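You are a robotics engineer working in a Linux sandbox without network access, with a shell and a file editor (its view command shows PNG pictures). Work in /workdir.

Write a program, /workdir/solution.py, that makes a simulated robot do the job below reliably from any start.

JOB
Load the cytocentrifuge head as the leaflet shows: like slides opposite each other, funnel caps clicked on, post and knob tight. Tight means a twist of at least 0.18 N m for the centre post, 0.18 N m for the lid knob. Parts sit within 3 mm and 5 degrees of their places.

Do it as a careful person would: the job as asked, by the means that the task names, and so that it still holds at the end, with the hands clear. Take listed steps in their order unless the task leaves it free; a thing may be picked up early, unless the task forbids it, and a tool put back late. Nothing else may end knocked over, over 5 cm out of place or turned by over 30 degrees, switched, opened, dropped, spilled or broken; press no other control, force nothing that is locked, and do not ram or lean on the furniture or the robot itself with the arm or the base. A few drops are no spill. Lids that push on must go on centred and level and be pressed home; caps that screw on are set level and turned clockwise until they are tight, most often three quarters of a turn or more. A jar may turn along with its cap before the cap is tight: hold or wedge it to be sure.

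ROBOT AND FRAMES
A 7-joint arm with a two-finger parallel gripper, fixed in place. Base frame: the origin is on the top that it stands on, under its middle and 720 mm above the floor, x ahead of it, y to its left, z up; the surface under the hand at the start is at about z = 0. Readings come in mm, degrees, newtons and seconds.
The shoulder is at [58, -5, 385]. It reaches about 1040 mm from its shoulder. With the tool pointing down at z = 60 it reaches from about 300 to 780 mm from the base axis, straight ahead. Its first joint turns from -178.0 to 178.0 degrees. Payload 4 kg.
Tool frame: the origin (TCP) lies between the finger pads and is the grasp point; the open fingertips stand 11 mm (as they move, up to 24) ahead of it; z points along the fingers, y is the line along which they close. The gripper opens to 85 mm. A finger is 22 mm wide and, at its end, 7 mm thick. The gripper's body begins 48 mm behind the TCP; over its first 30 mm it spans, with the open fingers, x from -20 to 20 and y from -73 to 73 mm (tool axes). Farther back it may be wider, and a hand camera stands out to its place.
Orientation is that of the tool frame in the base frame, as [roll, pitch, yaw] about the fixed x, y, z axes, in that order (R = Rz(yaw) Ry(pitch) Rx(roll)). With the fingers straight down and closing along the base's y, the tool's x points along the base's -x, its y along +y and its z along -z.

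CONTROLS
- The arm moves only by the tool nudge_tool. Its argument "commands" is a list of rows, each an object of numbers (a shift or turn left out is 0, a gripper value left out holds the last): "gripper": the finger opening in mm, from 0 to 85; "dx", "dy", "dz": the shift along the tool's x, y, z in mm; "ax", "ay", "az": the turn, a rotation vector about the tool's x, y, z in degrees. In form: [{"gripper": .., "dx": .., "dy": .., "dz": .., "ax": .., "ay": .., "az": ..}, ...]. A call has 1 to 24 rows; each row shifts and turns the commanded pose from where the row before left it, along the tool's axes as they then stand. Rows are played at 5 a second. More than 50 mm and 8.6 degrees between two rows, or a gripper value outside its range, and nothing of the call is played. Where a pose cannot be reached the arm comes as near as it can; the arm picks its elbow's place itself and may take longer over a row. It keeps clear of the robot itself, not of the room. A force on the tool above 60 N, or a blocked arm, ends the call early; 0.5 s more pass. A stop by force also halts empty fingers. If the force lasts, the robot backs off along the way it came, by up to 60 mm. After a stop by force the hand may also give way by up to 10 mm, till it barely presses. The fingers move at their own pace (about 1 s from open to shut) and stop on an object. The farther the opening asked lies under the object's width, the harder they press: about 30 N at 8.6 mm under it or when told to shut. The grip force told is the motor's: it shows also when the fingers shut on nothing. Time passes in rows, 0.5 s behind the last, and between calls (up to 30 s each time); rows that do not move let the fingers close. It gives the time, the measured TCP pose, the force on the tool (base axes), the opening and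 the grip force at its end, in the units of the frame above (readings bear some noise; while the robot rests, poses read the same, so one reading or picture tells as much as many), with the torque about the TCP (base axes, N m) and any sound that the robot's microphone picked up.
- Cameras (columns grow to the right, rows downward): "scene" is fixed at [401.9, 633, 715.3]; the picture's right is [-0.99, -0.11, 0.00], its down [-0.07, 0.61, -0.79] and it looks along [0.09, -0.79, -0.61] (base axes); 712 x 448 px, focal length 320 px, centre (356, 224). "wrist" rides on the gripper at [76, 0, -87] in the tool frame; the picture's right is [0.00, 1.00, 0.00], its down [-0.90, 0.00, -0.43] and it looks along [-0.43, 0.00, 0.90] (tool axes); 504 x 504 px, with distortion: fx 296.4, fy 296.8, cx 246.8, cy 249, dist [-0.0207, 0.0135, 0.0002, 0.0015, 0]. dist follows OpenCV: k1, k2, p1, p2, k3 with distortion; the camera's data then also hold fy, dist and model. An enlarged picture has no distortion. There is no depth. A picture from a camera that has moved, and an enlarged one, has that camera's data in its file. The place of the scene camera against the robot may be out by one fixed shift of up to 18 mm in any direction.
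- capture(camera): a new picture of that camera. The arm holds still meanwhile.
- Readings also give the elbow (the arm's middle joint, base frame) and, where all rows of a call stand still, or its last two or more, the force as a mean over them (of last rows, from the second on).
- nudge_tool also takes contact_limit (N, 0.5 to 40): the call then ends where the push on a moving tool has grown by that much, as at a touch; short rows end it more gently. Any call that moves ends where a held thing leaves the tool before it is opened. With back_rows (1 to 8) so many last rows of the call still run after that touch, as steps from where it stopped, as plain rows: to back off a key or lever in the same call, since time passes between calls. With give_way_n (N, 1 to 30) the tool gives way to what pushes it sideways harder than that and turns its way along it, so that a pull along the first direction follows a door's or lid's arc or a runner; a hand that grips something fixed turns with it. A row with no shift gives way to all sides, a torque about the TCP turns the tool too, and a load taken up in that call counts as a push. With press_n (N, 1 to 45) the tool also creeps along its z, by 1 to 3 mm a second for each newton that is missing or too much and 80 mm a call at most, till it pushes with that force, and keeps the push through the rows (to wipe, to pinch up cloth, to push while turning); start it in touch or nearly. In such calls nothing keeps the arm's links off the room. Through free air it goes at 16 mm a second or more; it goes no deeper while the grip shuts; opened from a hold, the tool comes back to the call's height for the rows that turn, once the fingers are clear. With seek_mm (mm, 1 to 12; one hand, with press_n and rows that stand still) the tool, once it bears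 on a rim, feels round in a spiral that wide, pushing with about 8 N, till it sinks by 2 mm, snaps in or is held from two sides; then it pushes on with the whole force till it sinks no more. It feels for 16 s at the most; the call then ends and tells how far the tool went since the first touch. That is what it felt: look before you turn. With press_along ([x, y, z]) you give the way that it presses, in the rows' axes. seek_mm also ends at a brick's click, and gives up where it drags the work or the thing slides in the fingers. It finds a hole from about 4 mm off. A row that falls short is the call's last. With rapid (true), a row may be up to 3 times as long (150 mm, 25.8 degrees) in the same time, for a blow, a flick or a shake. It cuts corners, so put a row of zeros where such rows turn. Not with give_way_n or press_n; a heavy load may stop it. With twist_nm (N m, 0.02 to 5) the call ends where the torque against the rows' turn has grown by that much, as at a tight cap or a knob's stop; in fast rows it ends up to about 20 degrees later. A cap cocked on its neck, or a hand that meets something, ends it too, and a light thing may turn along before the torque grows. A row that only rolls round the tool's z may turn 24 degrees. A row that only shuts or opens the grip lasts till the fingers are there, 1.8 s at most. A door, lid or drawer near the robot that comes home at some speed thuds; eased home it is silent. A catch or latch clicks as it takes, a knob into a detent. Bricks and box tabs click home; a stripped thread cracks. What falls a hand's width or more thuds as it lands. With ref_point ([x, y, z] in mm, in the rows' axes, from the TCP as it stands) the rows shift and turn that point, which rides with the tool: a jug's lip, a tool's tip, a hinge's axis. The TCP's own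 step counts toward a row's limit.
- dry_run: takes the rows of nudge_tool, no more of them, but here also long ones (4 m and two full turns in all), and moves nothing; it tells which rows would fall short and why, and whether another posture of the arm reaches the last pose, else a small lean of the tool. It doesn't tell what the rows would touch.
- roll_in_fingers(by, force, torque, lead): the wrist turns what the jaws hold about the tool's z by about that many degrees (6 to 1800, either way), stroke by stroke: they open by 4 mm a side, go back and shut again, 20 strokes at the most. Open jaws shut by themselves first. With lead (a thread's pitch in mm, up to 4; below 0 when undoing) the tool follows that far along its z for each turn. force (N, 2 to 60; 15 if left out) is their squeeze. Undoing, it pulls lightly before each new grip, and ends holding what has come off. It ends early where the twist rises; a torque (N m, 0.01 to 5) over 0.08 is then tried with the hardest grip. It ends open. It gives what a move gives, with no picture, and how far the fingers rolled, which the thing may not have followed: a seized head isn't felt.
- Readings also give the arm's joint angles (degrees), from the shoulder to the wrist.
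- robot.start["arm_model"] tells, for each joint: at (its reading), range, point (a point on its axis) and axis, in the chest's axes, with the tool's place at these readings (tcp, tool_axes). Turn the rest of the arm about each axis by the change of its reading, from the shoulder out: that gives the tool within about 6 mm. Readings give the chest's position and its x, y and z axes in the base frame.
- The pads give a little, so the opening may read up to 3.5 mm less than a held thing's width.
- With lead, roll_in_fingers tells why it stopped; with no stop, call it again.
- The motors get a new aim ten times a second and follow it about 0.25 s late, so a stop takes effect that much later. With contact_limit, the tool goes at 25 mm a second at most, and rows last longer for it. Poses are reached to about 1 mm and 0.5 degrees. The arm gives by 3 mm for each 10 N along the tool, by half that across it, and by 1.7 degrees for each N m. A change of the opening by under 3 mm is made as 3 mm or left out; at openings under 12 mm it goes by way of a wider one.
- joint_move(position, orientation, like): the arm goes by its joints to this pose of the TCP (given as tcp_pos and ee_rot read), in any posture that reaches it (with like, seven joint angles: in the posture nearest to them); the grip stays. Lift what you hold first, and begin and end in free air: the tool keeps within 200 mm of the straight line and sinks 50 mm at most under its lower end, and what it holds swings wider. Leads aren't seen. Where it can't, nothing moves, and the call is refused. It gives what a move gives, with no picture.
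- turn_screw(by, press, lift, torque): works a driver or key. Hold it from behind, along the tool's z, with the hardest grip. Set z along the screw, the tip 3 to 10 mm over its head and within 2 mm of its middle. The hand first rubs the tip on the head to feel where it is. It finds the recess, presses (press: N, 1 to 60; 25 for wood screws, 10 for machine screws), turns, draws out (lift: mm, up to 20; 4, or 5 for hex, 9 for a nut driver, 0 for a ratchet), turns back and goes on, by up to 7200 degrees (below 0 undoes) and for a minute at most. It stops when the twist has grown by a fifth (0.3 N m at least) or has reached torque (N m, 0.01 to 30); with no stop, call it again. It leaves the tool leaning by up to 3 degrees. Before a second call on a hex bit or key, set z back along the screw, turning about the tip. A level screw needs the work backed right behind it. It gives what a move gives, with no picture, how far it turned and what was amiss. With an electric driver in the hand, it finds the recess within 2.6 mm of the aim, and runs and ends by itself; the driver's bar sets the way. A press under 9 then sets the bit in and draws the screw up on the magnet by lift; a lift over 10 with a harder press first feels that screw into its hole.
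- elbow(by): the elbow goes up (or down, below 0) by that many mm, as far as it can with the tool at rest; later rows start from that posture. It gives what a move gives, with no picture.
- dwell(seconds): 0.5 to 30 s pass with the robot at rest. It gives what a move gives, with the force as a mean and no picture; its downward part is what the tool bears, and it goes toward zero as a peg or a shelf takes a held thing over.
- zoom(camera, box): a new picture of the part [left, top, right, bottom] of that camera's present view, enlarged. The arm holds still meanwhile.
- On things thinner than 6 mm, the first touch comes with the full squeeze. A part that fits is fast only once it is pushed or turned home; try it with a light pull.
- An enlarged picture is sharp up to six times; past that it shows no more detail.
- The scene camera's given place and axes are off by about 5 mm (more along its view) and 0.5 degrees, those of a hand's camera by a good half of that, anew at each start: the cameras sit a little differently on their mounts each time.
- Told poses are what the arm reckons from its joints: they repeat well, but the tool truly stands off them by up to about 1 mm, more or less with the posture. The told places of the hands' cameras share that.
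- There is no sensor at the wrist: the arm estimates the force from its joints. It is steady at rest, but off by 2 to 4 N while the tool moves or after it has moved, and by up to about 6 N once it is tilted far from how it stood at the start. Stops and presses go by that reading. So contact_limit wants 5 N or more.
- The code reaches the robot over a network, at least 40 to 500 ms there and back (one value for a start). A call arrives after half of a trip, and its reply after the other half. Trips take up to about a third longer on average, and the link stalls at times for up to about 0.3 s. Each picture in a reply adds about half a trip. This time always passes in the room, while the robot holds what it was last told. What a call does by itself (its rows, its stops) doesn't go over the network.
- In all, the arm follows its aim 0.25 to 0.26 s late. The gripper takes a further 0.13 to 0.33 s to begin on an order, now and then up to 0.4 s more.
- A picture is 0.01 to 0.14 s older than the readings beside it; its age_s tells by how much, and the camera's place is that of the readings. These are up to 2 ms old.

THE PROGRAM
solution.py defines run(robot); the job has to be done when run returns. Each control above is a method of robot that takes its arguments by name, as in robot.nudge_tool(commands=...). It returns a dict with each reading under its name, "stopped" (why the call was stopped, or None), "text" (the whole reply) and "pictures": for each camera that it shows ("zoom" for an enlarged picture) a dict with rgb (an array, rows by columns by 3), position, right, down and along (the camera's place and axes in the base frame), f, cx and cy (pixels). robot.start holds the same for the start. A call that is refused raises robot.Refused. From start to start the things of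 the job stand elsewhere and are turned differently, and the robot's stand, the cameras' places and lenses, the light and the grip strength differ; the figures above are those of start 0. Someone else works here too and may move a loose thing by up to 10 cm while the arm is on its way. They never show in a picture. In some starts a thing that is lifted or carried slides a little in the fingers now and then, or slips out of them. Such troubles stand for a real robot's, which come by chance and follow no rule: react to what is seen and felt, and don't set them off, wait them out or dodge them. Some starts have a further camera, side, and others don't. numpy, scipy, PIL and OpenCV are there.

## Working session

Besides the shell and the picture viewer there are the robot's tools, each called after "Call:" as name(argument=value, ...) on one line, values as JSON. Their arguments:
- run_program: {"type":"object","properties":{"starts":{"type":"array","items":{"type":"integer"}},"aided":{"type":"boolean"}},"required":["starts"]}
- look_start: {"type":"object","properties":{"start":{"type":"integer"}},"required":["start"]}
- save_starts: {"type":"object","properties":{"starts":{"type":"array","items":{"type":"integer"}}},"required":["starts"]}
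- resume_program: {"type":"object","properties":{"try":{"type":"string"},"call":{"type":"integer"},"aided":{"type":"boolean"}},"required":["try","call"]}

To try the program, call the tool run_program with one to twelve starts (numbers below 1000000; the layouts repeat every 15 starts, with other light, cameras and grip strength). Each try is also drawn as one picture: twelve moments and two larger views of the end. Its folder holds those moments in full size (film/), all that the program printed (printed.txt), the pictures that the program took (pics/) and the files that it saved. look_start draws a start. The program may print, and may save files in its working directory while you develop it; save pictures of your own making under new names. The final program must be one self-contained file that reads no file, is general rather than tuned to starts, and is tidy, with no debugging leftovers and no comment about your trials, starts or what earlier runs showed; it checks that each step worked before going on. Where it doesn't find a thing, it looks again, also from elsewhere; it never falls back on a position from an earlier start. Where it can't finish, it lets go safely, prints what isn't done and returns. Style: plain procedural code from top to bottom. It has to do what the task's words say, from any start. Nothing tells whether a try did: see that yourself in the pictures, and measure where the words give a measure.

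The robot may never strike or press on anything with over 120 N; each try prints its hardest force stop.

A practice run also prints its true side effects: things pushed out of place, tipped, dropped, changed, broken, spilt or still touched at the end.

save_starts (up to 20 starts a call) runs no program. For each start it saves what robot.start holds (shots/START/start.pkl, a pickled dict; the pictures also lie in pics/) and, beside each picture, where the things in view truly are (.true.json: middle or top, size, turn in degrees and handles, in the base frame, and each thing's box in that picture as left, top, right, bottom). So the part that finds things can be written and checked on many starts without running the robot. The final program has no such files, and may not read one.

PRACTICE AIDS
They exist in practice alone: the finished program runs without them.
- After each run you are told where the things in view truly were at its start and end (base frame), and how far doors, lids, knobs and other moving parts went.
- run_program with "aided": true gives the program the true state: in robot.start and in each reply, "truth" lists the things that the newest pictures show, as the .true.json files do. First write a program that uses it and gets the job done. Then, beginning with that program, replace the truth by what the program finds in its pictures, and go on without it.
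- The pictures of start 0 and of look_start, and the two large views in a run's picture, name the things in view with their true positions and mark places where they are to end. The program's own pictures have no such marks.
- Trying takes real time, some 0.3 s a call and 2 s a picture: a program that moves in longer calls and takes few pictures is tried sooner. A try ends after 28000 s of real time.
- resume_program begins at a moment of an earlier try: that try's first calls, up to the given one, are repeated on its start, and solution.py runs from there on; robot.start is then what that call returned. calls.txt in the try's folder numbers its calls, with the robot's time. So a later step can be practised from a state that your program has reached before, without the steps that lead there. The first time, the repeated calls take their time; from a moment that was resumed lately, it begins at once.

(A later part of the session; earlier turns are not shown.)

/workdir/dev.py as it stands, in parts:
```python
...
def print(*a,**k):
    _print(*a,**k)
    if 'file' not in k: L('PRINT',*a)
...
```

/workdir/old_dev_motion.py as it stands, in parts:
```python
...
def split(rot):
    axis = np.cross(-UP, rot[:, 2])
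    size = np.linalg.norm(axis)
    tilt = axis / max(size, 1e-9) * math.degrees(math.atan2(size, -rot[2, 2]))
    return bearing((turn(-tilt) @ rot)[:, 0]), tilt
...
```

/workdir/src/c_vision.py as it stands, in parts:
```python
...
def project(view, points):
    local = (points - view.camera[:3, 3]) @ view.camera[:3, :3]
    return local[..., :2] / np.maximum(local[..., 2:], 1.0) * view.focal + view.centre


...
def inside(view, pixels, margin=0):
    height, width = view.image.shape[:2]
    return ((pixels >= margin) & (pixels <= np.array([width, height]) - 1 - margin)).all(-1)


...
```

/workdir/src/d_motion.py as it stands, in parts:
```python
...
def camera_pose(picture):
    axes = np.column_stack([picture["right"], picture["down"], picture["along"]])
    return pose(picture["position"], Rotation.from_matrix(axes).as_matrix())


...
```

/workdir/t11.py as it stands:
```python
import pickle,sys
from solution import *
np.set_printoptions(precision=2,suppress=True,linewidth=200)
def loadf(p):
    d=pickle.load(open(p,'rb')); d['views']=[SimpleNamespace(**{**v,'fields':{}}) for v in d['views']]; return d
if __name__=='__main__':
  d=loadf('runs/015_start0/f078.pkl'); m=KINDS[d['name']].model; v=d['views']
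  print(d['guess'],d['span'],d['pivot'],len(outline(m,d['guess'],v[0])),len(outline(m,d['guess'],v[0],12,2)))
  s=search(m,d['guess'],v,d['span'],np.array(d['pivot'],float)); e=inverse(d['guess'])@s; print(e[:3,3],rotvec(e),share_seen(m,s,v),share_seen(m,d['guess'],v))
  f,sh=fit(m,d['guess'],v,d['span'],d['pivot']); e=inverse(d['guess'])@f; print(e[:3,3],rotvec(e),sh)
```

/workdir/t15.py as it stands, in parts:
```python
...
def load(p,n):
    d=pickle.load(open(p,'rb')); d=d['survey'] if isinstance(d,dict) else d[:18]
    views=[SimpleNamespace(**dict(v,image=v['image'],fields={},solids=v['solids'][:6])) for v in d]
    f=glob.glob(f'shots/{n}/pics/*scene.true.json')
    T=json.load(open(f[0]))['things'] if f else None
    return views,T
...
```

View /workdir/runs/028_start57/film.png

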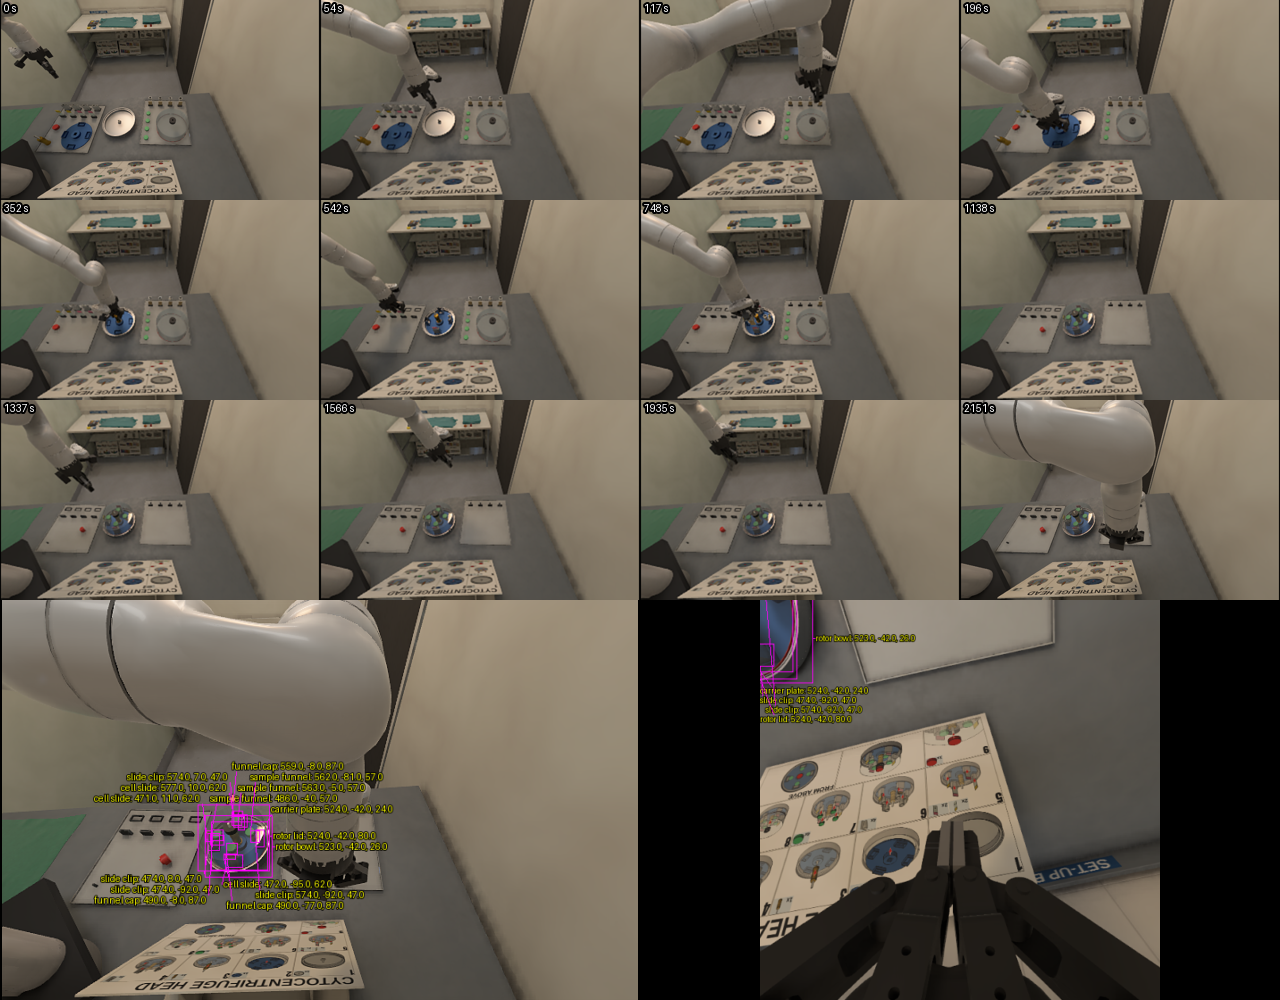

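```bash
cd /workdir && for r in 015_start6 016_start2 028_start46 028_start52 028_start55 028_start57; do echo == $r; grep -n -B5 -A1 "slipped out" runs/$r/log.txt | cut -c1-230; done
```

```text
== 015_start6
75-81 nudge_tool 5 {'contact_limit': 12} t287/622 [462.2 141.7  60.6] F [1.3 1.  1. ] Tz 0.04 op 52.6 0.1 
76-82 nudge_tool 3  t289/628 [462.4 141.7  60.8] F [1.2 0.4 0.4] Tz 0.03 op 33.8 32.6 
77-83 nudge_tool 5  t290/633 [462.2 141.3  95.8] F [ 1.6  1.2 -1.9] Tz -0.30 op 33.8 33.3 
78-84 nudge_tool 17  t292/637 [462.2 133.4 227. ] F [0.6 0.5 0.2] Tz -0.13 op 0.0 26.6 stopped in row 4: the held thing left the tool; the commanded pose is 
79-85 nudge_tool 15  t296/646 [449.9  -8.3 221.2] F [0.8 1.1 1.1] Tz -0.05 op 0.0 26.2  heard: thud, thud
80:85 PRINT the clip has slipped out of the fingers
81-85 TAKE clip (-90, 0, 0)
== 016_start2
303-286 nudge_tool 19  t824/1531 [755.5 -72.6 130. ] F [-1.8 -1.2  0. ] Tz 0.08 op 20.4 32.9 
304-287 nudge_tool 11  t827/1538 [759.  -73.7 137. ] F [-1.5 -0.4  0.8] Tz 0.01 op 20.4 32.5 
305-288   FIT 76 measure_hold funnel 0.74 d [-2.8 -4.6 -0.6] [-0.  -0.  -4.9] at [755.1 -82.5  58. ] y127.0 tilt0.1
306-288   FIT 77 measure_hold funnel 0.95 d [-4.1 -6.9 -1.1] [-5.1  2.4 -5. ] at [757.7 -81.9  57.5] y126.8 tilt5.7
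307-289 nudge_tool 3  t830/1545 [757.7 -72.2 100.4] F [-0.9 -0.9 -0.3] Tz -0.06 op 0.0 21.7 stopped in row 3: the held thing left the tool; the commanded pose is now the measured one
308:289 PRINT the funnel has slipped out of the fingers
309-290 nudge_tool 24  t836/1554 [ 650.2 -290.1  334.5] F [-0.5 -0.9 -0.3] Tz -0.01 op 0.0 26.7 
== 028_start46
365-324 nudge_tool 5 {'contact_limit': 12} t750/1330 [ 889.6 -141.    82.1] F [-0.5  2.2 -0.4] Tz -0.10 op 40.3 0.1 J [  -9   83   36   26  -60   58 -127] 
366-325 nudge_tool 3  t752/1334 [ 889.6 -141.    82.3] F [-0.3  2.1 -0.1] Tz -0.11 op 20.5 39.2 J [  -9   83   36   26  -60   58 -127] 
367-326 nudge_tool 4  t754/1336 [ 889.4 -141.1   96.4] F [-1.   2.5 -0.2] Tz -0.16 op 20.5 40.1 J [  -9   82   36   26  -60   58 -127] 
368-327 nudge_tool 4  t755/1339 [ 889.6 -141.6  117.7] F [-0.7  2.1 -0.4] Tz -0.17 op 20.5 39.6 J [  -9   80   37   26  -59   60 -128] 
369-328 nudge_tool 16  t757/1344 [797.3 -38.9 250.8] F [-1.   1.5  0.3] Tz -0.07 op 0.0 28.8 J [   9   54   40   66  -59   54 -119] stopped in row 10: the held thing left the tool; the commanded pose is now the measured one heard:
370:328 PRINT the funnel has slipped out of the fingers
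371-329 nudge_tool 24  t763/1349 [ 628.1 -335.2  335.3] F [ 0.4  1.  -0.4] Tz -0.06 op 0.0 28.3 J [-11  40  35  71 -26  56   9] 
== 028_start52
128-125 nudge_tool 3  t384/760 [448.7 245.6  61.2] F [ 1.1 -0.2 -0.3] Tz -0.09 op 33.9 37.9 J [ 28  51  -6 104  10  26   0] 
129-126 nudge_tool 4  t385/763 [448.8 245.6  75.1] F [ 1.3  0.  -1.6] Tz -0.09 op 33.9 38.4 J [ 28  49  -7 104  10  28   0] 
130-127 nudge_tool 4  t387/766 [449.  245.7  96.2] F [ 1.2 -0.5 -0.9] Tz -0.22 op 33.9 37.2 J [ 27  46  -7 104  10  31   0] 
131-128 nudge_tool 24  t392/777 [586.8   8.4 228. ] F [ 1.5 -0.5 -1. ] Tz -0.11 op 33.9 38.3 J [ 19  41  30  86 -23  59 -94] 
132-129 nudge_tool 6  t394/780 [608.3 -28.2 222.2] F [ 1.6 -0.9  0.4] Tz -0.03 op 0.0 1.6 J [  17   45   36   82  -28   62 -111] stopped in row 5: the held thing left the tool; the commanded pose is now the measured one heard: thu
133:129 PRINT the clip has slipped out of the fingers
134-130 nudge_tool 22  t399/787 [ 620.1 -350.4  335.4] F [ 1.5 -0.8 -0.9] Tz -0.01 op 0.0 30.3 J [-26  36  11  73  -9  49   6] 
== 028_start55
569-484 nudge_tool 5 {'contact_limit': 12} t1074/1999 [243.3 152.3  35. ] F [-1.9 -0.8  2.1] Tz 0.07 op 52.4 0.1 J [ 38  51  -2 141 -14  -8  13] 
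570-485 nudge_tool 3  t1077/2003 [243.3 152.2  35.1] F [-1.8 -1.1  2.4] Tz 0.07 op 34.1 38.6 J [ 38  51  -2 141 -14  -8  13] 
571-486 nudge_tool 5  t1078/2007 [244.2 153.4  48.9] F [-1.4 -0.1 -0.1] Tz -0.03 op 34.1 38.8 J [ 38  48  -2 141 -14  -5  13] 
572-487 nudge_tool 4  t1080/2010 [244.7 154.2  69.9] F [-2.2 -0.3  0.3] Tz -0.05 op 34.1 38.7 J [ 40  43   0 142 -14  -1  13] 
573-488 nudge_tool 20  t1082/2015 [334.8  85.7 201.3] F [-2.8 -1.6  2.1] Tz 0.10 op 0.0 22.3 J [ 33  21  19 129 -10  35  20] stopped in row 9: the held thing left the tool; the commanded pose is now the measured one heard: thud
574:488 PRINT the knob has slipped out of the fingers
575-489 nudge_tool 14  t1086/2021 [196.5 376.  334.1] F [-3.1  0.6  2.8] Tz 0.10 op 0.0 22.9 J [69 24 -2 91  1 75 -1] 
== 028_start57
534-444 nudge_tool 5 {'contact_limit': 12} t1068/2016 [244.  237.9  34.1] F [-0.9  0.  -0.3] Tz -0.08 op 52.5 0.0 J [ 53  50   1 134   8  -4  -9] 
535-445 nudge_tool 3  t1070/2019 [244.1 238.   34.3] F [-0.7 -0.1  0.2] Tz -0.08 op 33.2 31.1 J [ 53  50   1 134   8  -4  -9] 
536-446 nudge_tool 4  t1071/2022 [244.3 238.2  47.7] F [-0.5  0.6 -0.7] Tz -0.18 op 33.2 31.0 J [ 52  47   0 134   8  -2  -9] 
537-447 nudge_tool 4  t1073/2025 [244.5 237.4  68.9] F [-0.3 -0.1 -1.4] Tz -0.19 op 33.2 30.8 J [ 52  43   0 135   8   2  -9] 
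538-448 nudge_tool 22  t1075/2031 [336.9 146.  201.3] F [-0.4  1.8 -1.3] Tz -0.13 op 0.0 16.6 J [ 26  21  -2 128   1  31   5] stopped in row 10: the held thing left the tool; the commanded pose is now the measured one heard: thud
539:448 PRINT the knob has slipped out of the fingers
540-449 nudge_tool 19  t1080/2038 [ 620.  -349.7  334.7] F [-0.9  0.9 -1.3] Tz 0.01 op 0.0 22.5 J [-18  37  25  74 -22  51  15] 
```

```bash
cd /workdir && sed -n '133,260p' runs/028_start52/log.txt | grep -v "nudge_tool .*op 0.0" | cut -c1-260 | head -70
```

```text
129 PRINT the clip has slipped out of the fingers
156 SURVEY 0
158   FIT 36 measure_loose lid 0.96 d [-0.4 -0.1  0. ] [0. 0. 0.] at [ 757.  -344.2    4. ] y6.0 tilt0.0
160   FIT 37 measure_loose slide 1.00 d [0.7 0.7 0. ] [0.9 0.  5.3] at [447.1 152.3   4. ] y130.8 tilt0.9
162   FIT 38 measure_loose clip 0.52 d [ 2.7 -5.8  0. ] [  0.    0.  -19.3] at [ 452.2 -311.1    4. ] y46.9 tilt0.0
162   FIT 39 measure_loose clip 0.44 d [-6.2 -7.8  0. ] [  0.    0.  -19.5] at [ 441.1 -302.4    4. ] y-133.3 tilt0.0
164   FIT 40 measure_loose clip 0.48 d [-10.    0.7   0. ] [ 0.   0.  -9.6] at [ 441.1 -320.2    4. ] y56.7 tilt0.0
164   FIT 41 measure_loose clip 0.40 d [ -4.7 -10.4   0. ] [  0.    0.  -10.8] at [ 438.2 -302.8    4. ] y-124.5 tilt0.0
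166   FIT 42 measure_loose clip 0.47 d [9.1 9.8 0. ] [  0.    0.  -13.3] at [ 389.7 -443.6    4. ] y137.1 tilt0.0
166   FIT 43 measure_loose clip 0.39 d [-9.7  4.2  0. ] [  0.    0.  -15.9] at [ 396. -431.    4.] y-45.6 tilt0.0
168   FIT 44 measure_loose clip 0.40 d [-7.  -0.5  0. ] [0.  0.  0.5] at [ 408.7 -442.4    4. ] y150.9 tilt0.0
168   FIT 45 measure_loose clip 0.30 d [-0.7 -0.3  0. ] [ 0.  0. -0.] at [ 401.7 -439.4    4. ] y-29.7 tilt0.0
170   FIT 46 measure_loose clip 0.63 d [ 4.8 -1.5  0. ] [ 0.   0.  -1.1] at [399.9 348.3   4. ] y40.9 tilt0.0
170   FIT 47 measure_loose clip 0.41 d [-2.5  8.9  0. ] [ 0.   0.  -9.1] at [403.1 341.2   4. ] y-147.1 tilt0.0
172   FIT 48 measure_loose clip 0.38 d [-0.4  0.3  0. ] [0.  0.  0.6] at [399.3 348.3   4. ] y41.4 tilt0.0
172   FIT 49 measure_loose clip 0.40 d [ 8.9 -0.7  0. ] [  0.    0.  -10.4] at [392.7 343.    4. ] y-149.6 tilt0.0
175   FIT 50 measure_loose clip 0.42 d [-0.3 -1.3  0. ] [ 0.   0.  -0.6] at [ 307.2 -423.5    4. ] y149.7 tilt0.0
175   FIT 51 measure_loose clip 0.33 d [0.4 0.3 0. ] [ 0.   0.  -0.1] at [ 306.8 -424.5    4. ] y-29.8 tilt0.0
177   FIT 52 measure_loose clip 0.32 d [0.  0.5 0. ] [0.  0.  0.4] at [ 306. -425.    4.] y150.7 tilt0.0
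177   FIT 53 measure_loose clip 0.42 d [-10.    0.3   0. ] [0.  0.  0.4] at [ 297.7 -419.3    4. ] y-29.3 tilt0.0
207 SURVEY 1
209   FIT 54 measure_loose clip 0.33 d [-9.2 -8.8  0. ] [0.  0.  0.1] at [ 346.8 -461.     4. ] y-29.4 tilt0.0
209   FIT 55 measure_loose clip 0.40 d [10.4 -4.6  0. ] [ 0.   0.  -0.5] at [ 352.4 -448.8    4. ] y149.9 tilt0.0
211   FIT 56 measure_loose clip 0.38 d [-3.3  3.7  0. ] [0.  0.  0.8] at [ 358.1 -453.     4. ] y-28.7 tilt0.0
211   FIT 57 measure_loose clip 0.36 d [-1.7  7.7  0. ] [0.  0.  5.5] at [ 356.9 -465.4    4. ] y156.0 tilt0.0
213   FIT 58 measure_loose clip 0.60 d [-3.5 -3.4  0. ] [0.  0.  0.7] at [552.8 143.    4. ] y-49.0 tilt0.0
213   FIT 59 measure_loose clip 0.65 d [3.5 6.7 0. ] [0.  0.  0.3] at [550.3 140.9   4. ] y130.7 tilt0.0
215   FIT 60 measure_loose clip 0.56 d [10.6  3.6  0. ] [ 0.  0. -0.] at [540.7 146.5   4. ] y130.7 tilt0.0
215   FIT 61 measure_loose clip 0.53 d [-10.4  -0.3   0. ] [0.  0.  0.2] at [543.3 148.6   4. ] y-49.1 tilt0.0
217   FIT 62 measure_loose clip 0.52 d [-0.  0.  0.] [0.  0.  1.8] at [374.3 291.6   4. ] y44.7 tilt0.0
217   FIT 63 measure_loose clip 0.46 d [-0.1 -0.4  0. ] [ 0.   0.  -0.3] at [374.2 292.    4. ] y-137.4 tilt0.0
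219   FIT 64 measure_loose clip 0.55 d [0.9 0.6 0. ] [0.  0.  0.5] at [374.6 292.7   4. ] y43.4 tilt0.0
219   FIT 65 measure_loose clip 0.40 d [-1.3  8.1  0. ] [  0.    0.  -12.6] at [380.8 286.6   4. ] y-149.7 tilt0.0
221   FIT 66 measure_loose clip 0.36 d [ 3.8 -4.1  0. ] [ 0.   0.  -7.6] at [515.8  97.2   4. ] y-145.2 tilt0.0
221   FIT 67 measure_loose clip 0.36 d [-0.5 -0.2  0. ] [ 0.   0.  -1.2] at [521.2  96.3   4. ] y41.2 tilt0.0
223   FIT 68 measure_loose clip 0.41 d [-0.7  0.   0. ] [ 0.   0.  -0.8] at [521.9  97.2   4. ] y-138.5 tilt0.0
223   FIT 69 measure_loose clip 0.35 d [ 0.6 -0.   0. ] [ 0.   0.  -2.6] at [521.9  97.2   4. ] y39.7 tilt0.0
223 THINGS knob[293. 204.] y6 0.91; cap[ 710. -166.] y6 1.00; cap[ 671. -208.] y-6 1.00; cap[ 633. -250.] y-6 0.98; cap[ 595. -292.] y-6 0.97; lid[ 757. -344.] y6 0.76; funnel[ 868. -215.] y139 1.00; funnel[ 817. -168.] y139 0.98; funnel[ 920. -263.] y140 0.98
224 nudge_tool 15  t590/1076 [402.8 298.8 115.4] F [1.8 0.9 0.3] Tz -0.06 op 52.5 0.1 J [ 21  48 -31 104  38  39 -32] 
225   FIT 70 measure_loose clip 0.95 d [-0.8  0.2  0. ] [ 0.  0. -1.] at [403.2 298.9   4. ] y130.7 tilt0.0
225   FIT 71 measure_loose clip 0.54 d [0.7 0.2 0. ] [ 0.   0.  -0.6] at [403.5 299.3   4. ] y-49.0 tilt0.0
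225 TAKE clip (-90, 0, 0)
226 nudge_tool 5 {'contact_limit': 12} t594/1081 [403.5 299.   60.5] F [ 1.7  0.4 -1.2] Tz 0.07 op 52.5 0.1 J [ 24  54 -25 104  41  32 -36] 
227 nudge_tool 3  t596/1084 [403.7 299.   60.7] F [ 1.7  0.4 -0.9] Tz 0.07 op 33.9 37.4 J [ 24  54 -25 104  41  32 -36] 
228 nudge_tool 4  t598/1086 [403.3 299.5  74.4] F [ 2.4 -0.1 -1.7] Tz -0.04 op 33.9 37.8 J [ 24  52 -26 104  40  33 -35] 
229 nudge_tool 4  t599/1088 [402.8 298.4  95.3] F [ 1.4 -0.1 -0.2] Tz -0.15 op 33.9 37.5 J [ 22  50 -28 104  38  36 -34] 
230 nudge_tool 24  t605/1096 [580.4  16.4 227.9] F [ 1.4 -0.3 -1.1] Tz -0.06 op 33.9 37.9 J [   2   38    2   86   -1   56 -112] 
231 nudge_tool 6  t607/1098 [607.7 -28.3 223. ] F [ 1.1  0.3 -1.1] Tz -0.03 op 33.9 38.3 J [   2   42    8   80   -7   58 -127] 
232   FIT 72 head_stands_still plate 0.78 d [0.1 0.3 0.2] [ 0.   0.  -0.1] at [559.  -77.5  12.2] y45.1 tilt0.0
233 nudge_tool 8  t610/1104 [608.1 -28.3 127.3] F [ 1.8  0.4 -1.4] Tz -0.10 op 33.9 38.2 J [   1   50    7   84   -7   46 -126] 
234   FIT 73 measure_hold clip 0.87 d [-0.6  0.1  0.2] [-0. -0.  0.] at [608.4 -27.6  70.8] y-44.9 tilt0.1
234   FIT 74 insert plate 0.65 d [ 0.   0.4 -0. ] [ 0.  0. -0.] at [558.8 -77.5  12. ] y45.1 tilt0.0
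235 nudge_tool 3  t612/1111 [614.4 -27.1 108.1] F [-0.6  1.  26.1] Tz -0.07 op 33.9 37.7 J [   1   52    7   84   -8   43 -126] 
236 nudge_tool 19 {'contact_limit': 9} t614/1117 [614.7 -26.7  99.2] F [ 1.4 -0.7 -0.7] Tz -0.08 op 33.9 37.7 J [   1   53    7   84   -8   42 -125] stopped in row 8: the force on the tool changed by as much as was asked; the commanded pose now lies on the ro
236   LOWERED clip [ 3.8  6.8 24.9] [ 0.9 -0.3  0.1]
237 nudge_tool 5  t616/1120 [607.6 -28.8 126.3] F [ 1.7 -0.7 -1.5] Tz -0.01 op 33.9 38.3 J [   1   50    8   84   -8   46 -126] 
238 nudge_tool 8  t618/1124 [608.  -28.6 221.8] F [ 1.6 -0.7 -1.6] Tz 0.06 op 33.9 37.7 J [   2   42   10   80   -8   58 -126] 
239   FIT 75 head_stands_still plate 0.76 d [0.  0.5 0. ] [ 0.   0.  -0.1] at [558.8 -77.4  12. ] y45.1 tilt0.0
240 nudge_tool 8  t622/1130 [608.6 -28.9 125.9] F [ 2.1  0.  -1.5] Tz -0.02 op 33.9 38.2 J [   1   50    8   84   -8   46 -126] 
241   FIT 76 measure_hold clip 0.48 d [ 0.3 -1.5  2.3] [-0.   0.  -0.7] at [608.1 -29.6  71.9] y-45.4 tilt0.2
241   FIT 77 measure_hold clip 0.46 d [ 0.6 -1.6  2.9] [ 0.8 -0.5 -0.9] at [608.2 -29.9  72.5] y-45.6 tilt1.1
241 PRINT the clip does not sit in the fingers as it should
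242 nudge_tool 24  t628/1141 [423.  269.8 225.9] F [ 2.2 -0.2 -1. ] Tz 0.01 op 33.9 38.3 J [ 14  36 -35 100  25  52 -34] 
243 nudge_tool 8  t630/1145 [404.3 300.1 107.2] F [ 1.3 -0.4 -1.1] Tz -0.13 op 33.9 37.5 J [ 22  49 -30 104  37  38 -33] 
244   FIT 78 measure_hold clip 0.45 d [ 0.9 -1.7 11.4] [ 0.   0.  -1.9] at [404.9 301.4  62.3] y128.6 tilt0.1
244   FIT 79 measure_hold clip 0.48 d [ 0.1 -1.2 -0.5] [-0.8  0.1 -0.2] at [404.9 300.4  50.4] y130.3 tilt0.8
244 PRINT the clip does not sit in the fingers as it should
245 nudge_tool 11  t634/1152 [402.9 299.3 130.1] F [ 1.8  0.  -0.9] Tz 0.00 op 33.9 37.8 J [ 21  46 -31 103  35  40 -31] 
246 nudge_tool 24 {'contact_limit': 9} t639/1159 [403.1 299.5  58.1] F [ 2.1  0.1 -1.3] Tz 0.03 op 33.9 37.7 J [ 25  54 -24 104  40  31 -35] 
247 nudge_tool 4 {'contact_limit': 9} t641/1161 [402.6 299.9  51.8] F [ 1.3 -0.8  0.2] Tz -0.01 op 33.9 37.6 J [ 25  55 -25 104  42  31 -37] 
```

View /workdir/runs/028_start52/film.png

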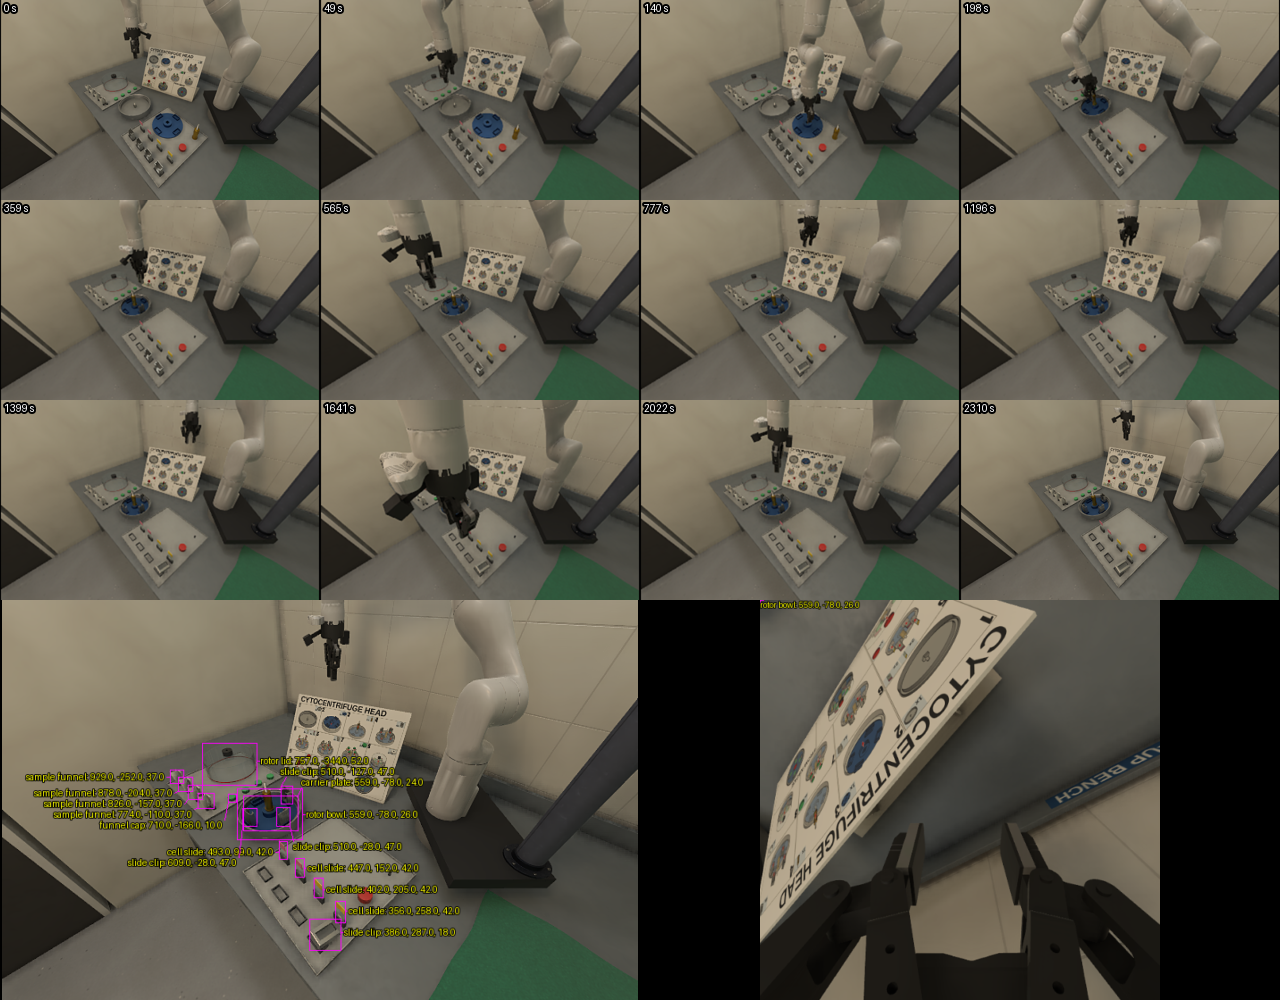

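```bash
cd /workdir && cat > t33.py <<'E'
from t11 import *
import json,glob
def loadpic(p):
    j=json.load(open(p[:-4]+'.json')); im=cv2.imread(p)[:,:,::-1].copy()
    cam=camera_pose({k:np.array(j[k]) for k in('right','down','along','position')})
    return SimpleNamespace(image=im,told=cam,camera=cam,focal=j['f'],centre=np.array([j['cx'],j['cy']])-0.5,solids=[],fields={})
if __name__=='__main__':
  rows=[]
  for run,first,pt in (('028_start57',450,(345,135,15)),('028_start46',330,(776,30,11)),('028_start52',250,(386,287,18))):
    c=[]
    for p in sorted(glob.glob(f'runs/{run}/pics/*_zoom.png')):
        if int(p.split('/')[-1].split('_')[0])<first+15: continue
        v=loadpic(p); px=project(v,np.array(pt,float))
        if inside(v,px,50):
            sc=v.focal/np.linalg.norm(v.camera[:3,3]-pt); h=int(60*sc)
            c.append((sc,cv2.resize(cv2.getRectSubPix(v.image,(2*h,2*h),tuple(px)),(300,300),interpolation=cv2.INTER_CUBIC)))
        if len(c)>14: break
    c.sort(key=lambda x:-x[0]); rows.append(np.hstack([x[1] for x in c[:4]]))
  cv2.imwrite('v/a.png',(np.vstack(rows)[:,:,::-1]*1.3).clip(0,255))
E
python3 t33.py; cat exp5.py
```

```text
# ======== experiment
def setup(robot):
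    restore(robot,'/workdir/runs/025_start33/state_slides.pkl'); arm.heard=''; DEV.calls=297
    note(robot.start); arm.aim,arm.aim_known=arm.tool,False
    F=things_of('funnel',False); C=things_of('clip',True)
    for f,p in zip(F[:3],((629.4,63.9),(631.6,-34.2),(530.3,61.4))):
        c=min(C,key=lambda c:apart(c.frame,pose((*p,0)))); f.home=f.frame; f.frame=c.frame@pose((0,-2,6)); f.placed=True
    F[0].home=upright((772.4,-27.6,4),137.9); F[1].home=upright((824.8,-75.4,4),137.9); F[2].home=upright((876.3,-122.9,4),137.8)
    return F
def true_funnel(near):
    tr=DEV.truth; tr=tr['things'] if isinstance(tr,dict) else tr
    ts=[t for t in tr or [] if t['name']=='sample funnel' and np.hypot(t['centre'][0]-near[0,3],t['centre'][1]-near[1,3])<30]
    return {k:v for k,v in ts[0].items() if k in('centre','tilt')} if ts else None
_mh=measure_hold
def measure_hold(view):
    _mh(view); L('   TRUE',true_funnel(arm.part.frame),apply(arm.part.frame,(0,-14.1,33)))
def run(robot):
  robot=Spy(robot)
  try:
    F=setup(robot); t=F[3]; far=t.frame
    for g,to in (((22.5,-34,3),F[0].home),((22.5,-34,3),far),((22.5,-34,3),F[1].home),((67.5,-34,0),F[2].home),((67.5,-34,0),F[0].home),((22.5,-36,3),far),((22.5,-34,3),F[0].home)):
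        inspect(t,g); take(t,g); set_down(to)
  except Exception: traceback.print_exc(file=sys.stdout)[ WARN:0@6.156] global loadsave.cpp:1063 imwrite_ Unsupported depth image for selected encoder is fallbacked to CV_8U.
```

View /workdir/v/a.png

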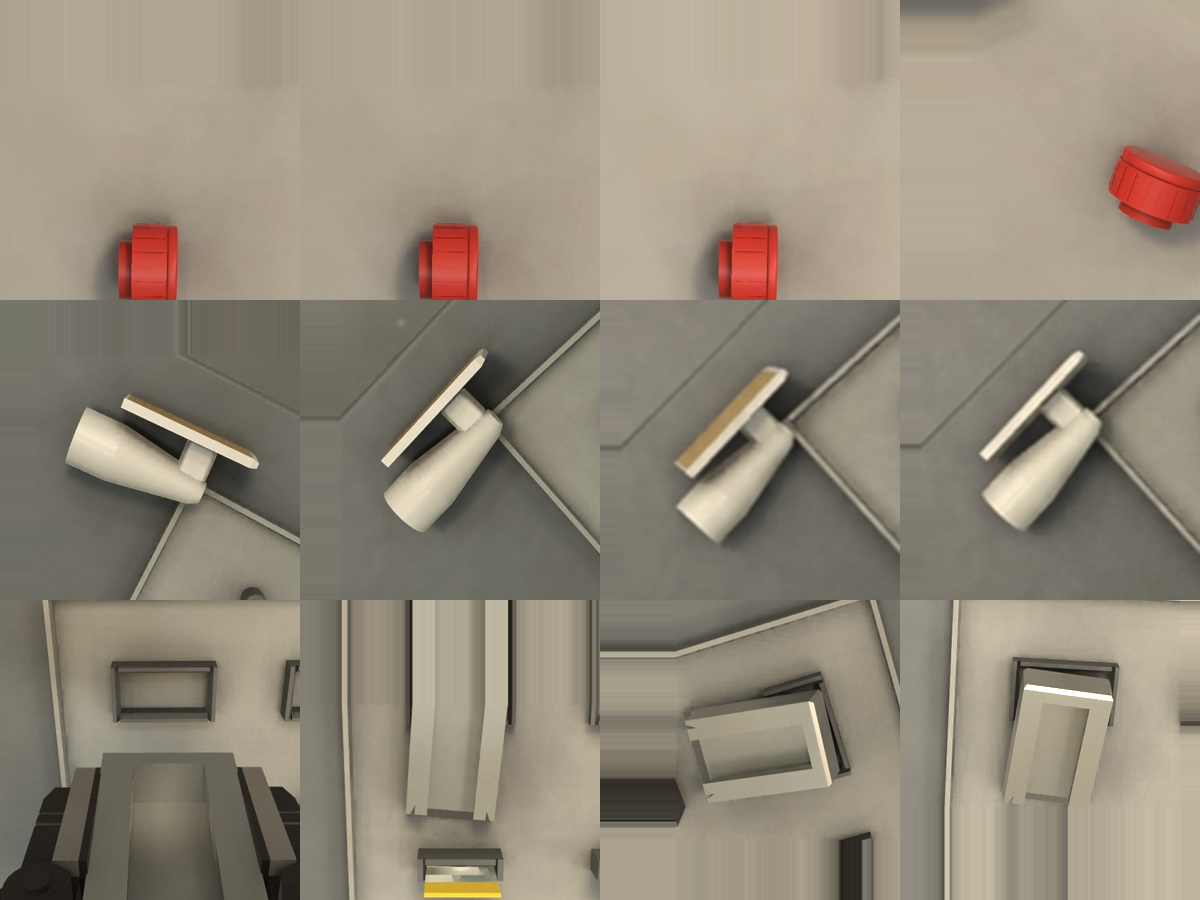

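```bash
cd /workdir && cp -r src src_v5 && python3 - <<'E'
import pickle,numpy as np
p=pickle.load(open('shots/51/start.pkl','rb'))
for j in p['arm_model']['joints'] if isinstance(p['arm_model'],dict) and 'joints' in p['arm_model'] else [p['arm_model']]: print(j)
E
grep -n -B4 "did not get to" runs/028_start46/log.txt | cut -c1-250 | head -40; cat edit.py
```

```text
{'at': [-32.3, 30.54, -61.94, 97.81, 28.54, 69.22, 143.36], 'range': [[-175.0, 175.0], [-126.0, 126.0], [-175.0, 175.0], [2.0, 145.0], [-175.0, 175.0], [-117.0, 117.0], [-175.0, 175.0]], 'point': [[60.0, 0.0, -128.3], [57.1, -4.5, 0.0], [144.1, -67.1, 181.2], [231.9, -119.1, 365.3], [385.4, 3.1, 294.4], [464.5, 62.7, 256.9], [464.4, 63.2, 89.4]], 'axis': [[0.0, 0.0, 1.0], [0.5343, 0.8453, 0.0], [-0.4295, 0.2715, -0.8613], [-0.391, 0.8038, 0.4484], [-0.7481, -0.5614, 0.3539], [-0.5997, 0.8002, 0.0017], [0.0002, -0.002, 1.0]], 'slides': [False, False, False, False, False, False, False], 'tcp': [464.3, 63.4, -52.6], 'tool_axes': [[-1.0, -0.0036, 0.0002], [-0.0036, 1.0, 0.002], [-0.0002, 0.002, -1.0]]}
483-442 elbow 0 {'by': 200} t928/1618 [ 884.5 -173.8  339.2] F [-0.3  1.9 -1. ] Tz -0.02 op 40.0 0.0 J [-175  -72  -89   29  -79   72  175] 
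484-443 nudge_tool 24  t929/1620 [ 883.1 -173.7  339.4] F [-2.   1.4 -0.9] Tz 0.12 op 40.0 0.1 J [-175  -72  -88   26  -77   73  167] 
485-444 nudge_tool 24  t930/1621 [ 882.7 -171.5  338.1] F [-0.5  2.4 -1.3] Tz -0.10 op 40.0 0.0 J [-176  -73  -86   23  -76   74  161] 
486-445 nudge_tool 24  t931/1623 [ 879.  -169.5  337.8] F [-1.6  1.1 -0.8] Tz 0.08 op 40.0 0.0 J [-175  -72  -86   24  -76   75  155] 
487:445 PRINT the arm did not get to [ 904. -177.  129.]: fell short
--
708-667 elbow 0 {'by': 200} t1194/1976 [ 878.4 -176.9  341.3] F [-0.6  2.3 -0.9] Tz -0.06 op 40.0 0.1 J [-175  -72  -88   30  -78   73  173] 
709-668 nudge_tool 24  t1196/1978 [ 877.3 -176.3  341.2] F [-0.6  0.9 -0.6] Tz 0.03 op 40.0 0.1 J [-175  -72  -87   26  -77   74  166] 
710-669 nudge_tool 24  t1196/1979 [ 876.1 -175.9  340.8] F [-0.4  2.4 -0.7] Tz -0.03 op 40.0 0.0 J [-175  -72  -86   25  -76   75  161] 
711-670 nudge_tool 24  t1197/1981 [ 873.2 -174.6  339.3] F [-0.3  2.1 -1.1] Tz -0.05 op 40.0 0.1 J [-176  -72  -86   24  -76   76  154] 
712:670 PRINT the arm did not get to [ 904. -177.  129.]: fell short
--
959-920 elbow 0 {'by': 200} t1476/2393 [ 881.9 -171.5  340.2] F [ 0.5  1.5 -0.7] Tz -0.07 op 40.0 0.1 J [-175  -71  -90   29  -78   73  174] 
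960-921 nudge_tool 24  t1477/2395 [ 881.2 -171.1  339.8] F [-1.3  1.2 -0.7] Tz 0.00 op 40.0 0.1 J [-176  -72  -88   25  -76   74  166] 
961-922 nudge_tool 24  t1478/2396 [ 879.7 -169.6  338.7] F [-1.5  3.2 -1.2] Tz -0.07 op 40.0 0.1 J [-176  -72  -87   23  -75   75  161] 
962-923 nudge_tool 23  t1479/2398 [ 876.9 -167.   337.4] F [-0.3  2.  -1.6] Tz -0.08 op 40.0 0.0 J [-175  -73  -82   24  -80   77  155] 
963:923 PRINT the arm did not get to [ 904. -179.  129.]: fell short
--
1185-1146 nudge_tool 1  t1742/2795 [ 476.3 -280.1  303.3] F [1.1 2.1 0.4] Tz 0.17 op 40.0 0.0 J [-176  -57  -91   84  -58   90   86] 
1186-1147 elbow 0 {'by': 200} t1743/2796 [ 476.3 -280.1  303.3] F [1.  2.1 0.4] Tz 0.18 op 40.0 0.0 J [-176  -57  -91   84  -58   90   86] 
1187-1148 nudge_tool 24  t1744/2798 [ 471.5 -281.9  304.2] F [0.2 1.5 0.7] Tz 0.12 op 40.0 0.1 J [-175  -63  -83   85  -63   96   87] 
1188-1149 nudge_tool 1  t1745/2799 [ 471.6 -282.   304.1] F [0.2 1.7 0.7] Tz 0.12 op 40.0 0.0 J [-175  -63  -83   85  -63   96   87] 
1189:1149 PRINT the arm did not get to [ 279. -424.  135.]: fell short
def sub(path,a,b):
    s=open(path).read(); assert s.count(a)==1,(path,a,s.count(a)); open(path,'w').write(s.replace(a,b))
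```

```bash
cd /workdir && sed -n '371,486p' runs/028_start46/log.txt | grep -v FIT | sed -E 's/F \[[^]]*\] Tz [^ ]* //' | cut -c1-170 | awk 'NR<=200' | sed -n '1,75p'
```

```text
329 nudge_tool 24  t763/1349 [ 628.1 -335.2  335.3] op 0.0 28.3 J [-11  40  35  71 -26  56   9] 
330 nudge_tool 4  t764/1351 [ 620.4 -349.7  335.5] op 0.0 28.3 J [-15  38  32  74 -27  52  18] 
333 nudge_tool 13  t767/1356 [720.1   0.1 333.1] op 0.0 27.5 J [ 13  37  24  74 -20  51  14] 
336 nudge_tool 13  t771/1361 [620.1 349.  333.6] op 0.0 28.3 J [ 41  36  17  74 -14  50   9] 
339 nudge_tool 11  t774/1367 [348.4 319.5 335.1] op 0.0 28.4 J [ 58  15  13 104  -5  54   5] 
342 nudge_tool 12  t777/1373 [490.3  -0.2 335.1] op 0.0 28.2 J [ 26  17  34 104 -12  55  12] 
345 nudge_tool 12  t780/1379 [ 346.8 -319.3  335. ] op 0.0 28.7 J [ -9  20  52 105 -20  57  21] 
348 nudge_tool 8  t782/1384 [ 293.  -232.7  335.7] op 0.0 28.1 J [-11  27  49  97 -15  84  20] 
351 nudge_tool 11  t785/1389 [389.1  28.8 335.4] op 0.0 28.3 J [ 27  24  32  97 -10  83  13] 
354 nudge_tool 11  t788/1393 [249.6 270.9 334.2] op 0.0 28.3 J [63 22 12 96 -3 82  4] 
356 SURVEY 0
357 nudge_tool 18  t796/1405 [ 639.7 -166.8  340.4] op 0.0 28.1 J [ -2  46  36  54 -25  86  14] 
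359 nudge_tool 9  t806/1426 [ 823.9 -181.7  323.3] op 0.0 28.6 J [ -8  62  32  24 -30  78   7] 
361 nudge_tool 19  t811/1433 [ 190.4 -221.7  340.5] op 0.0 28.3 J [  7  -8  61 123   8  61 -10] 
363 nudge_tool 13  t815/1439 [ 190.4 -222.2  340.9] op 0.0 28.3 J [ 26 -17  71 123  18  64  46] 
365 elbow 0 {'by': 200} t817/1442 [ 190.5 -222.2  340.9] op 0.0 28.4 J [ -1  -6  54 123   6  60  63] 
366 nudge_tool 13  t820/1446 [ 302.2 -400.6  341.1] op 0.0 28.7 J [-21  35  63  88 -32  77  29] 
368 nudge_tool 13  t824/1453 [ 301.3 -400.6  341.6] op 0.0 28.3 J [-29  29  46  88 -22  72  90] 
370 nudge_tool 13  t828/1459 [116.3 -99.1 340.9] op 0.0 28.8 J [-25 -28  18 137   9  70 -22] 
372 nudge_tool 13  t830/1464 [116.1 -98.9 340.8] op 0.0 28.4 J [ -3 -33  27 137  15  73  17] 
373 nudge_tool 6  t833/1468 [115.2 -97.8 341.8] op 0.0 28.0 J [-22 -29  19 137  10  71  45] 
375 nudge_tool 13  t837/1473 [ 429.4 -318.1  341.6] op 0.0 27.9 J [-23  28  28  84 -14  71  12] 
377 nudge_tool 13  t840/1478 [ 428.2 -317.6  341.6] op 0.0 28.0 J [-34  27  11  84  -5  70  74] 
379 nudge_tool 21  t846/1485 [196.1 375.5 336.1] op 0.0 28.4 J [ 47  27 -34  90  14  77 -14] 
382 nudge_tool 11  t849/1490 [422.3 169.3 334.9] op 0.0 27.9 J [ 13  25 -17  90   6  76  -6] 
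385 nudge_tool 12  t852/1494 [ 430.8 -150.3  335.2] op 0.0 28.4 J [-21  23   2  92  -1  75   1] 
388 nudge_tool 12  t855/1499 [ 196.3 -375.9  334.8] op 0.0 28.0 J [-55  24  22  92  -8  76   9] 
391 nudge_tool 10  t858/1502 [ 432.8 -444.9  334.9] op 0.0 28.4 J [-41  32  14  78  -9  59   7] 
394 nudge_tool 12  t861/1507 [ 614.6 -169.5  334.7] op 0.0 28.8 J [-14  31   4  79  -3  58   2] 
397 nudge_tool 12  t864/1512 [614.5 169.6 334.7] op 0.0 28.0 J [14 32 -6 78  4 58 -3] 
400 nudge_tool 12  t867/1517 [432.7 444.3 335.6] op 0.0 28.0 J [ 41  32 -15  78  10  59  -8] 
403 nudge_tool 13  t871/1523 [744.9 223.  335.2] op 0.0 28.5 J [15 41 -6 66  6 45 -4] 
406 nudge_tool 14  t874/1528 [ 744.9 -222.7  334.6] op 0.0 28.3 J [-18  41   0  67   0  44   1] 
408 SURVEY 1
409 nudge_tool 15  t883/1545 [ 281.9 -361.7  341.3] op 0.0 28.1 J [-47  19  16  96  -6  66   6] 
411 nudge_tool 13  t887/1550 [ 280.8 -362.7  341.2] op 0.0 28.6 J [-57  19   2  96  -1  65  71] 
413 nudge_tool 13  t892/1558 [116.4 -98.7 340.8] op 0.0 28.7 J [-108  -29  -23  136  -11   72   31] 
415 nudge_tool 13  t894/1564 [116.5 -98.7 341.1] op 0.0 28.0 J [-93 -27 -16 136  -8  70  69] 
416 nudge_tool 7  t895/1565 [116.5 -98.7 341.1] op 0.0 28.3 J [-93 -27 -16 136  -8  70  69] 
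417 nudge_tool 7  t896/1567 [116.5 -98.7 341.1] op 0.0 28.2 J [-93 -27 -16 136  -8  70  69] 
418 nudge_tool 7  t898/1569 [116.5 -98.7 341.1] op 0.0 27.9 J [-93 -27 -16 136  -8  70  69] 
420 nudge_tool 16  t899/1572 [117.8 -95.3 342.1] op 0.0 28.0 J [-93 -28 -17 136  -8  70  69] 
421 nudge_tool 16  t900/1574 [117.8 -95.2 342. ] op 0.0 28.4 J [-93 -28 -17 136  -8  70  69] 
422 nudge_tool 16  t901/1576 [117.8 -95.2 342. ] op 0.0 28.4 J [-93 -28 -17 136  -8  70  69] 
423 nudge_tool 16  t902/1577 [117.8 -95.2 342. ] op 0.0 28.1 J [-93 -28 -17 136  -8  70  69] 
425 nudge_tool 21  t903/1580 [117.8 -95.2 342. ] op 0.0 28.6 J [-93 -28 -17 136  -8  70  69] 
426 nudge_tool 21  t904/1581 [117.8 -95.2 342. ] op 0.0 28.0 J [-93 -28 -17 136  -8  70  69] 
427 nudge_tool 21  t905/1583 [117.8 -95.2 342. ] op 0.0 28.3 J [-93 -28 -17 136  -8  70  69] 
428 nudge_tool 21  t906/1585 [117.8 -95.2 342. ] op 0.0 28.5 J [-93 -28 -17 136  -8  70  69] 
430 nudge_tool 15  t910/1592 [ 591.4 -138.   343.3] op 0.0 29.0 J [-169  -47 -117   68  -40   87   29] 
432 elbow 0 {'by': 200} t912/1595 [ 591.5 -138.3  343.6] op 0.0 28.3 J [-174  -42 -132   68  -30   83   23] 
433 nudge_tool 13  t915/1600 [ 591.7 -138.8  340.4] op 0.0 28.3 J [-173  -42 -131   68  -31   83   94] 
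434 THINGS knob[280. 260.] y6 0.98; cap[ 681. -128.] y0 1.00; cap[723. -90.] y-6 1.00; cap[ 597. -205.] y6 1.00; cap[ 639. -167.] y6 0.74; lid[ 753. -272.] y6 0.93; funne
435 elbow 0 {'by': 200} t918/1605 [ 591.7 -138.7  340.6] op 0.0 28.4 J [-175  -41 -134   68  -29   82   92] 
436 nudge_tool 24  t923/1611 [ 872.  -171.8  340.7] op 40.0 0.1 J [-175  -72  -82   27  -82   77  169] 
437 nudge_tool 1  t923/1612 [ 871.8 -172.1  340.5] op 40.0 0.0 J [-175  -72  -82   28  -82   77  169] 
438 elbow 0 {'by': 200} t924/1613 [ 871.9 -172.1  340.9] op 40.0 0.0 J [-175  -72  -85   27  -80   76  169] 
439 nudge_tool 10  t925/1615 [ 878.8 -173.4  339.8] op 40.0 0.1 J [-176  -72  -86   27  -80   75  172] 
440 elbow 0 {'by': 200} t926/1616 [ 878.9 -173.1  340. ] op 40.0 0.0 J [-176  -72  -86   27  -80   75  172] 
441 nudge_tool 10  t927/1617 [ 884.5 -173.9  338.9] op 40.0 0.1 J [-176  -72  -86   28  -82   73  175] 
442 elbow 0 {'by': 200} t928/1618 [ 884.5 -173.8  339.2] op 40.0 0.0 J [-175  -72  -89   29  -79   72  175] 
443 nudge_tool 24  t929/1620 [ 883.1 -173.7  339.4] op 40.0 0.1 J [-175  -72  -88   26  -77   73  167] 
444 nudge_tool 24  t930/1621 [ 882.7 -171.5  338.1] op 40.0 0.0 J [-176  -73  -86   23  -76   74  161] 
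445 nudge_tool 24  t931/1623 [ 879.  -169.5  337.8] op 40.0 0.0 J [-175  -72  -86   24  -76   75  155] 
```

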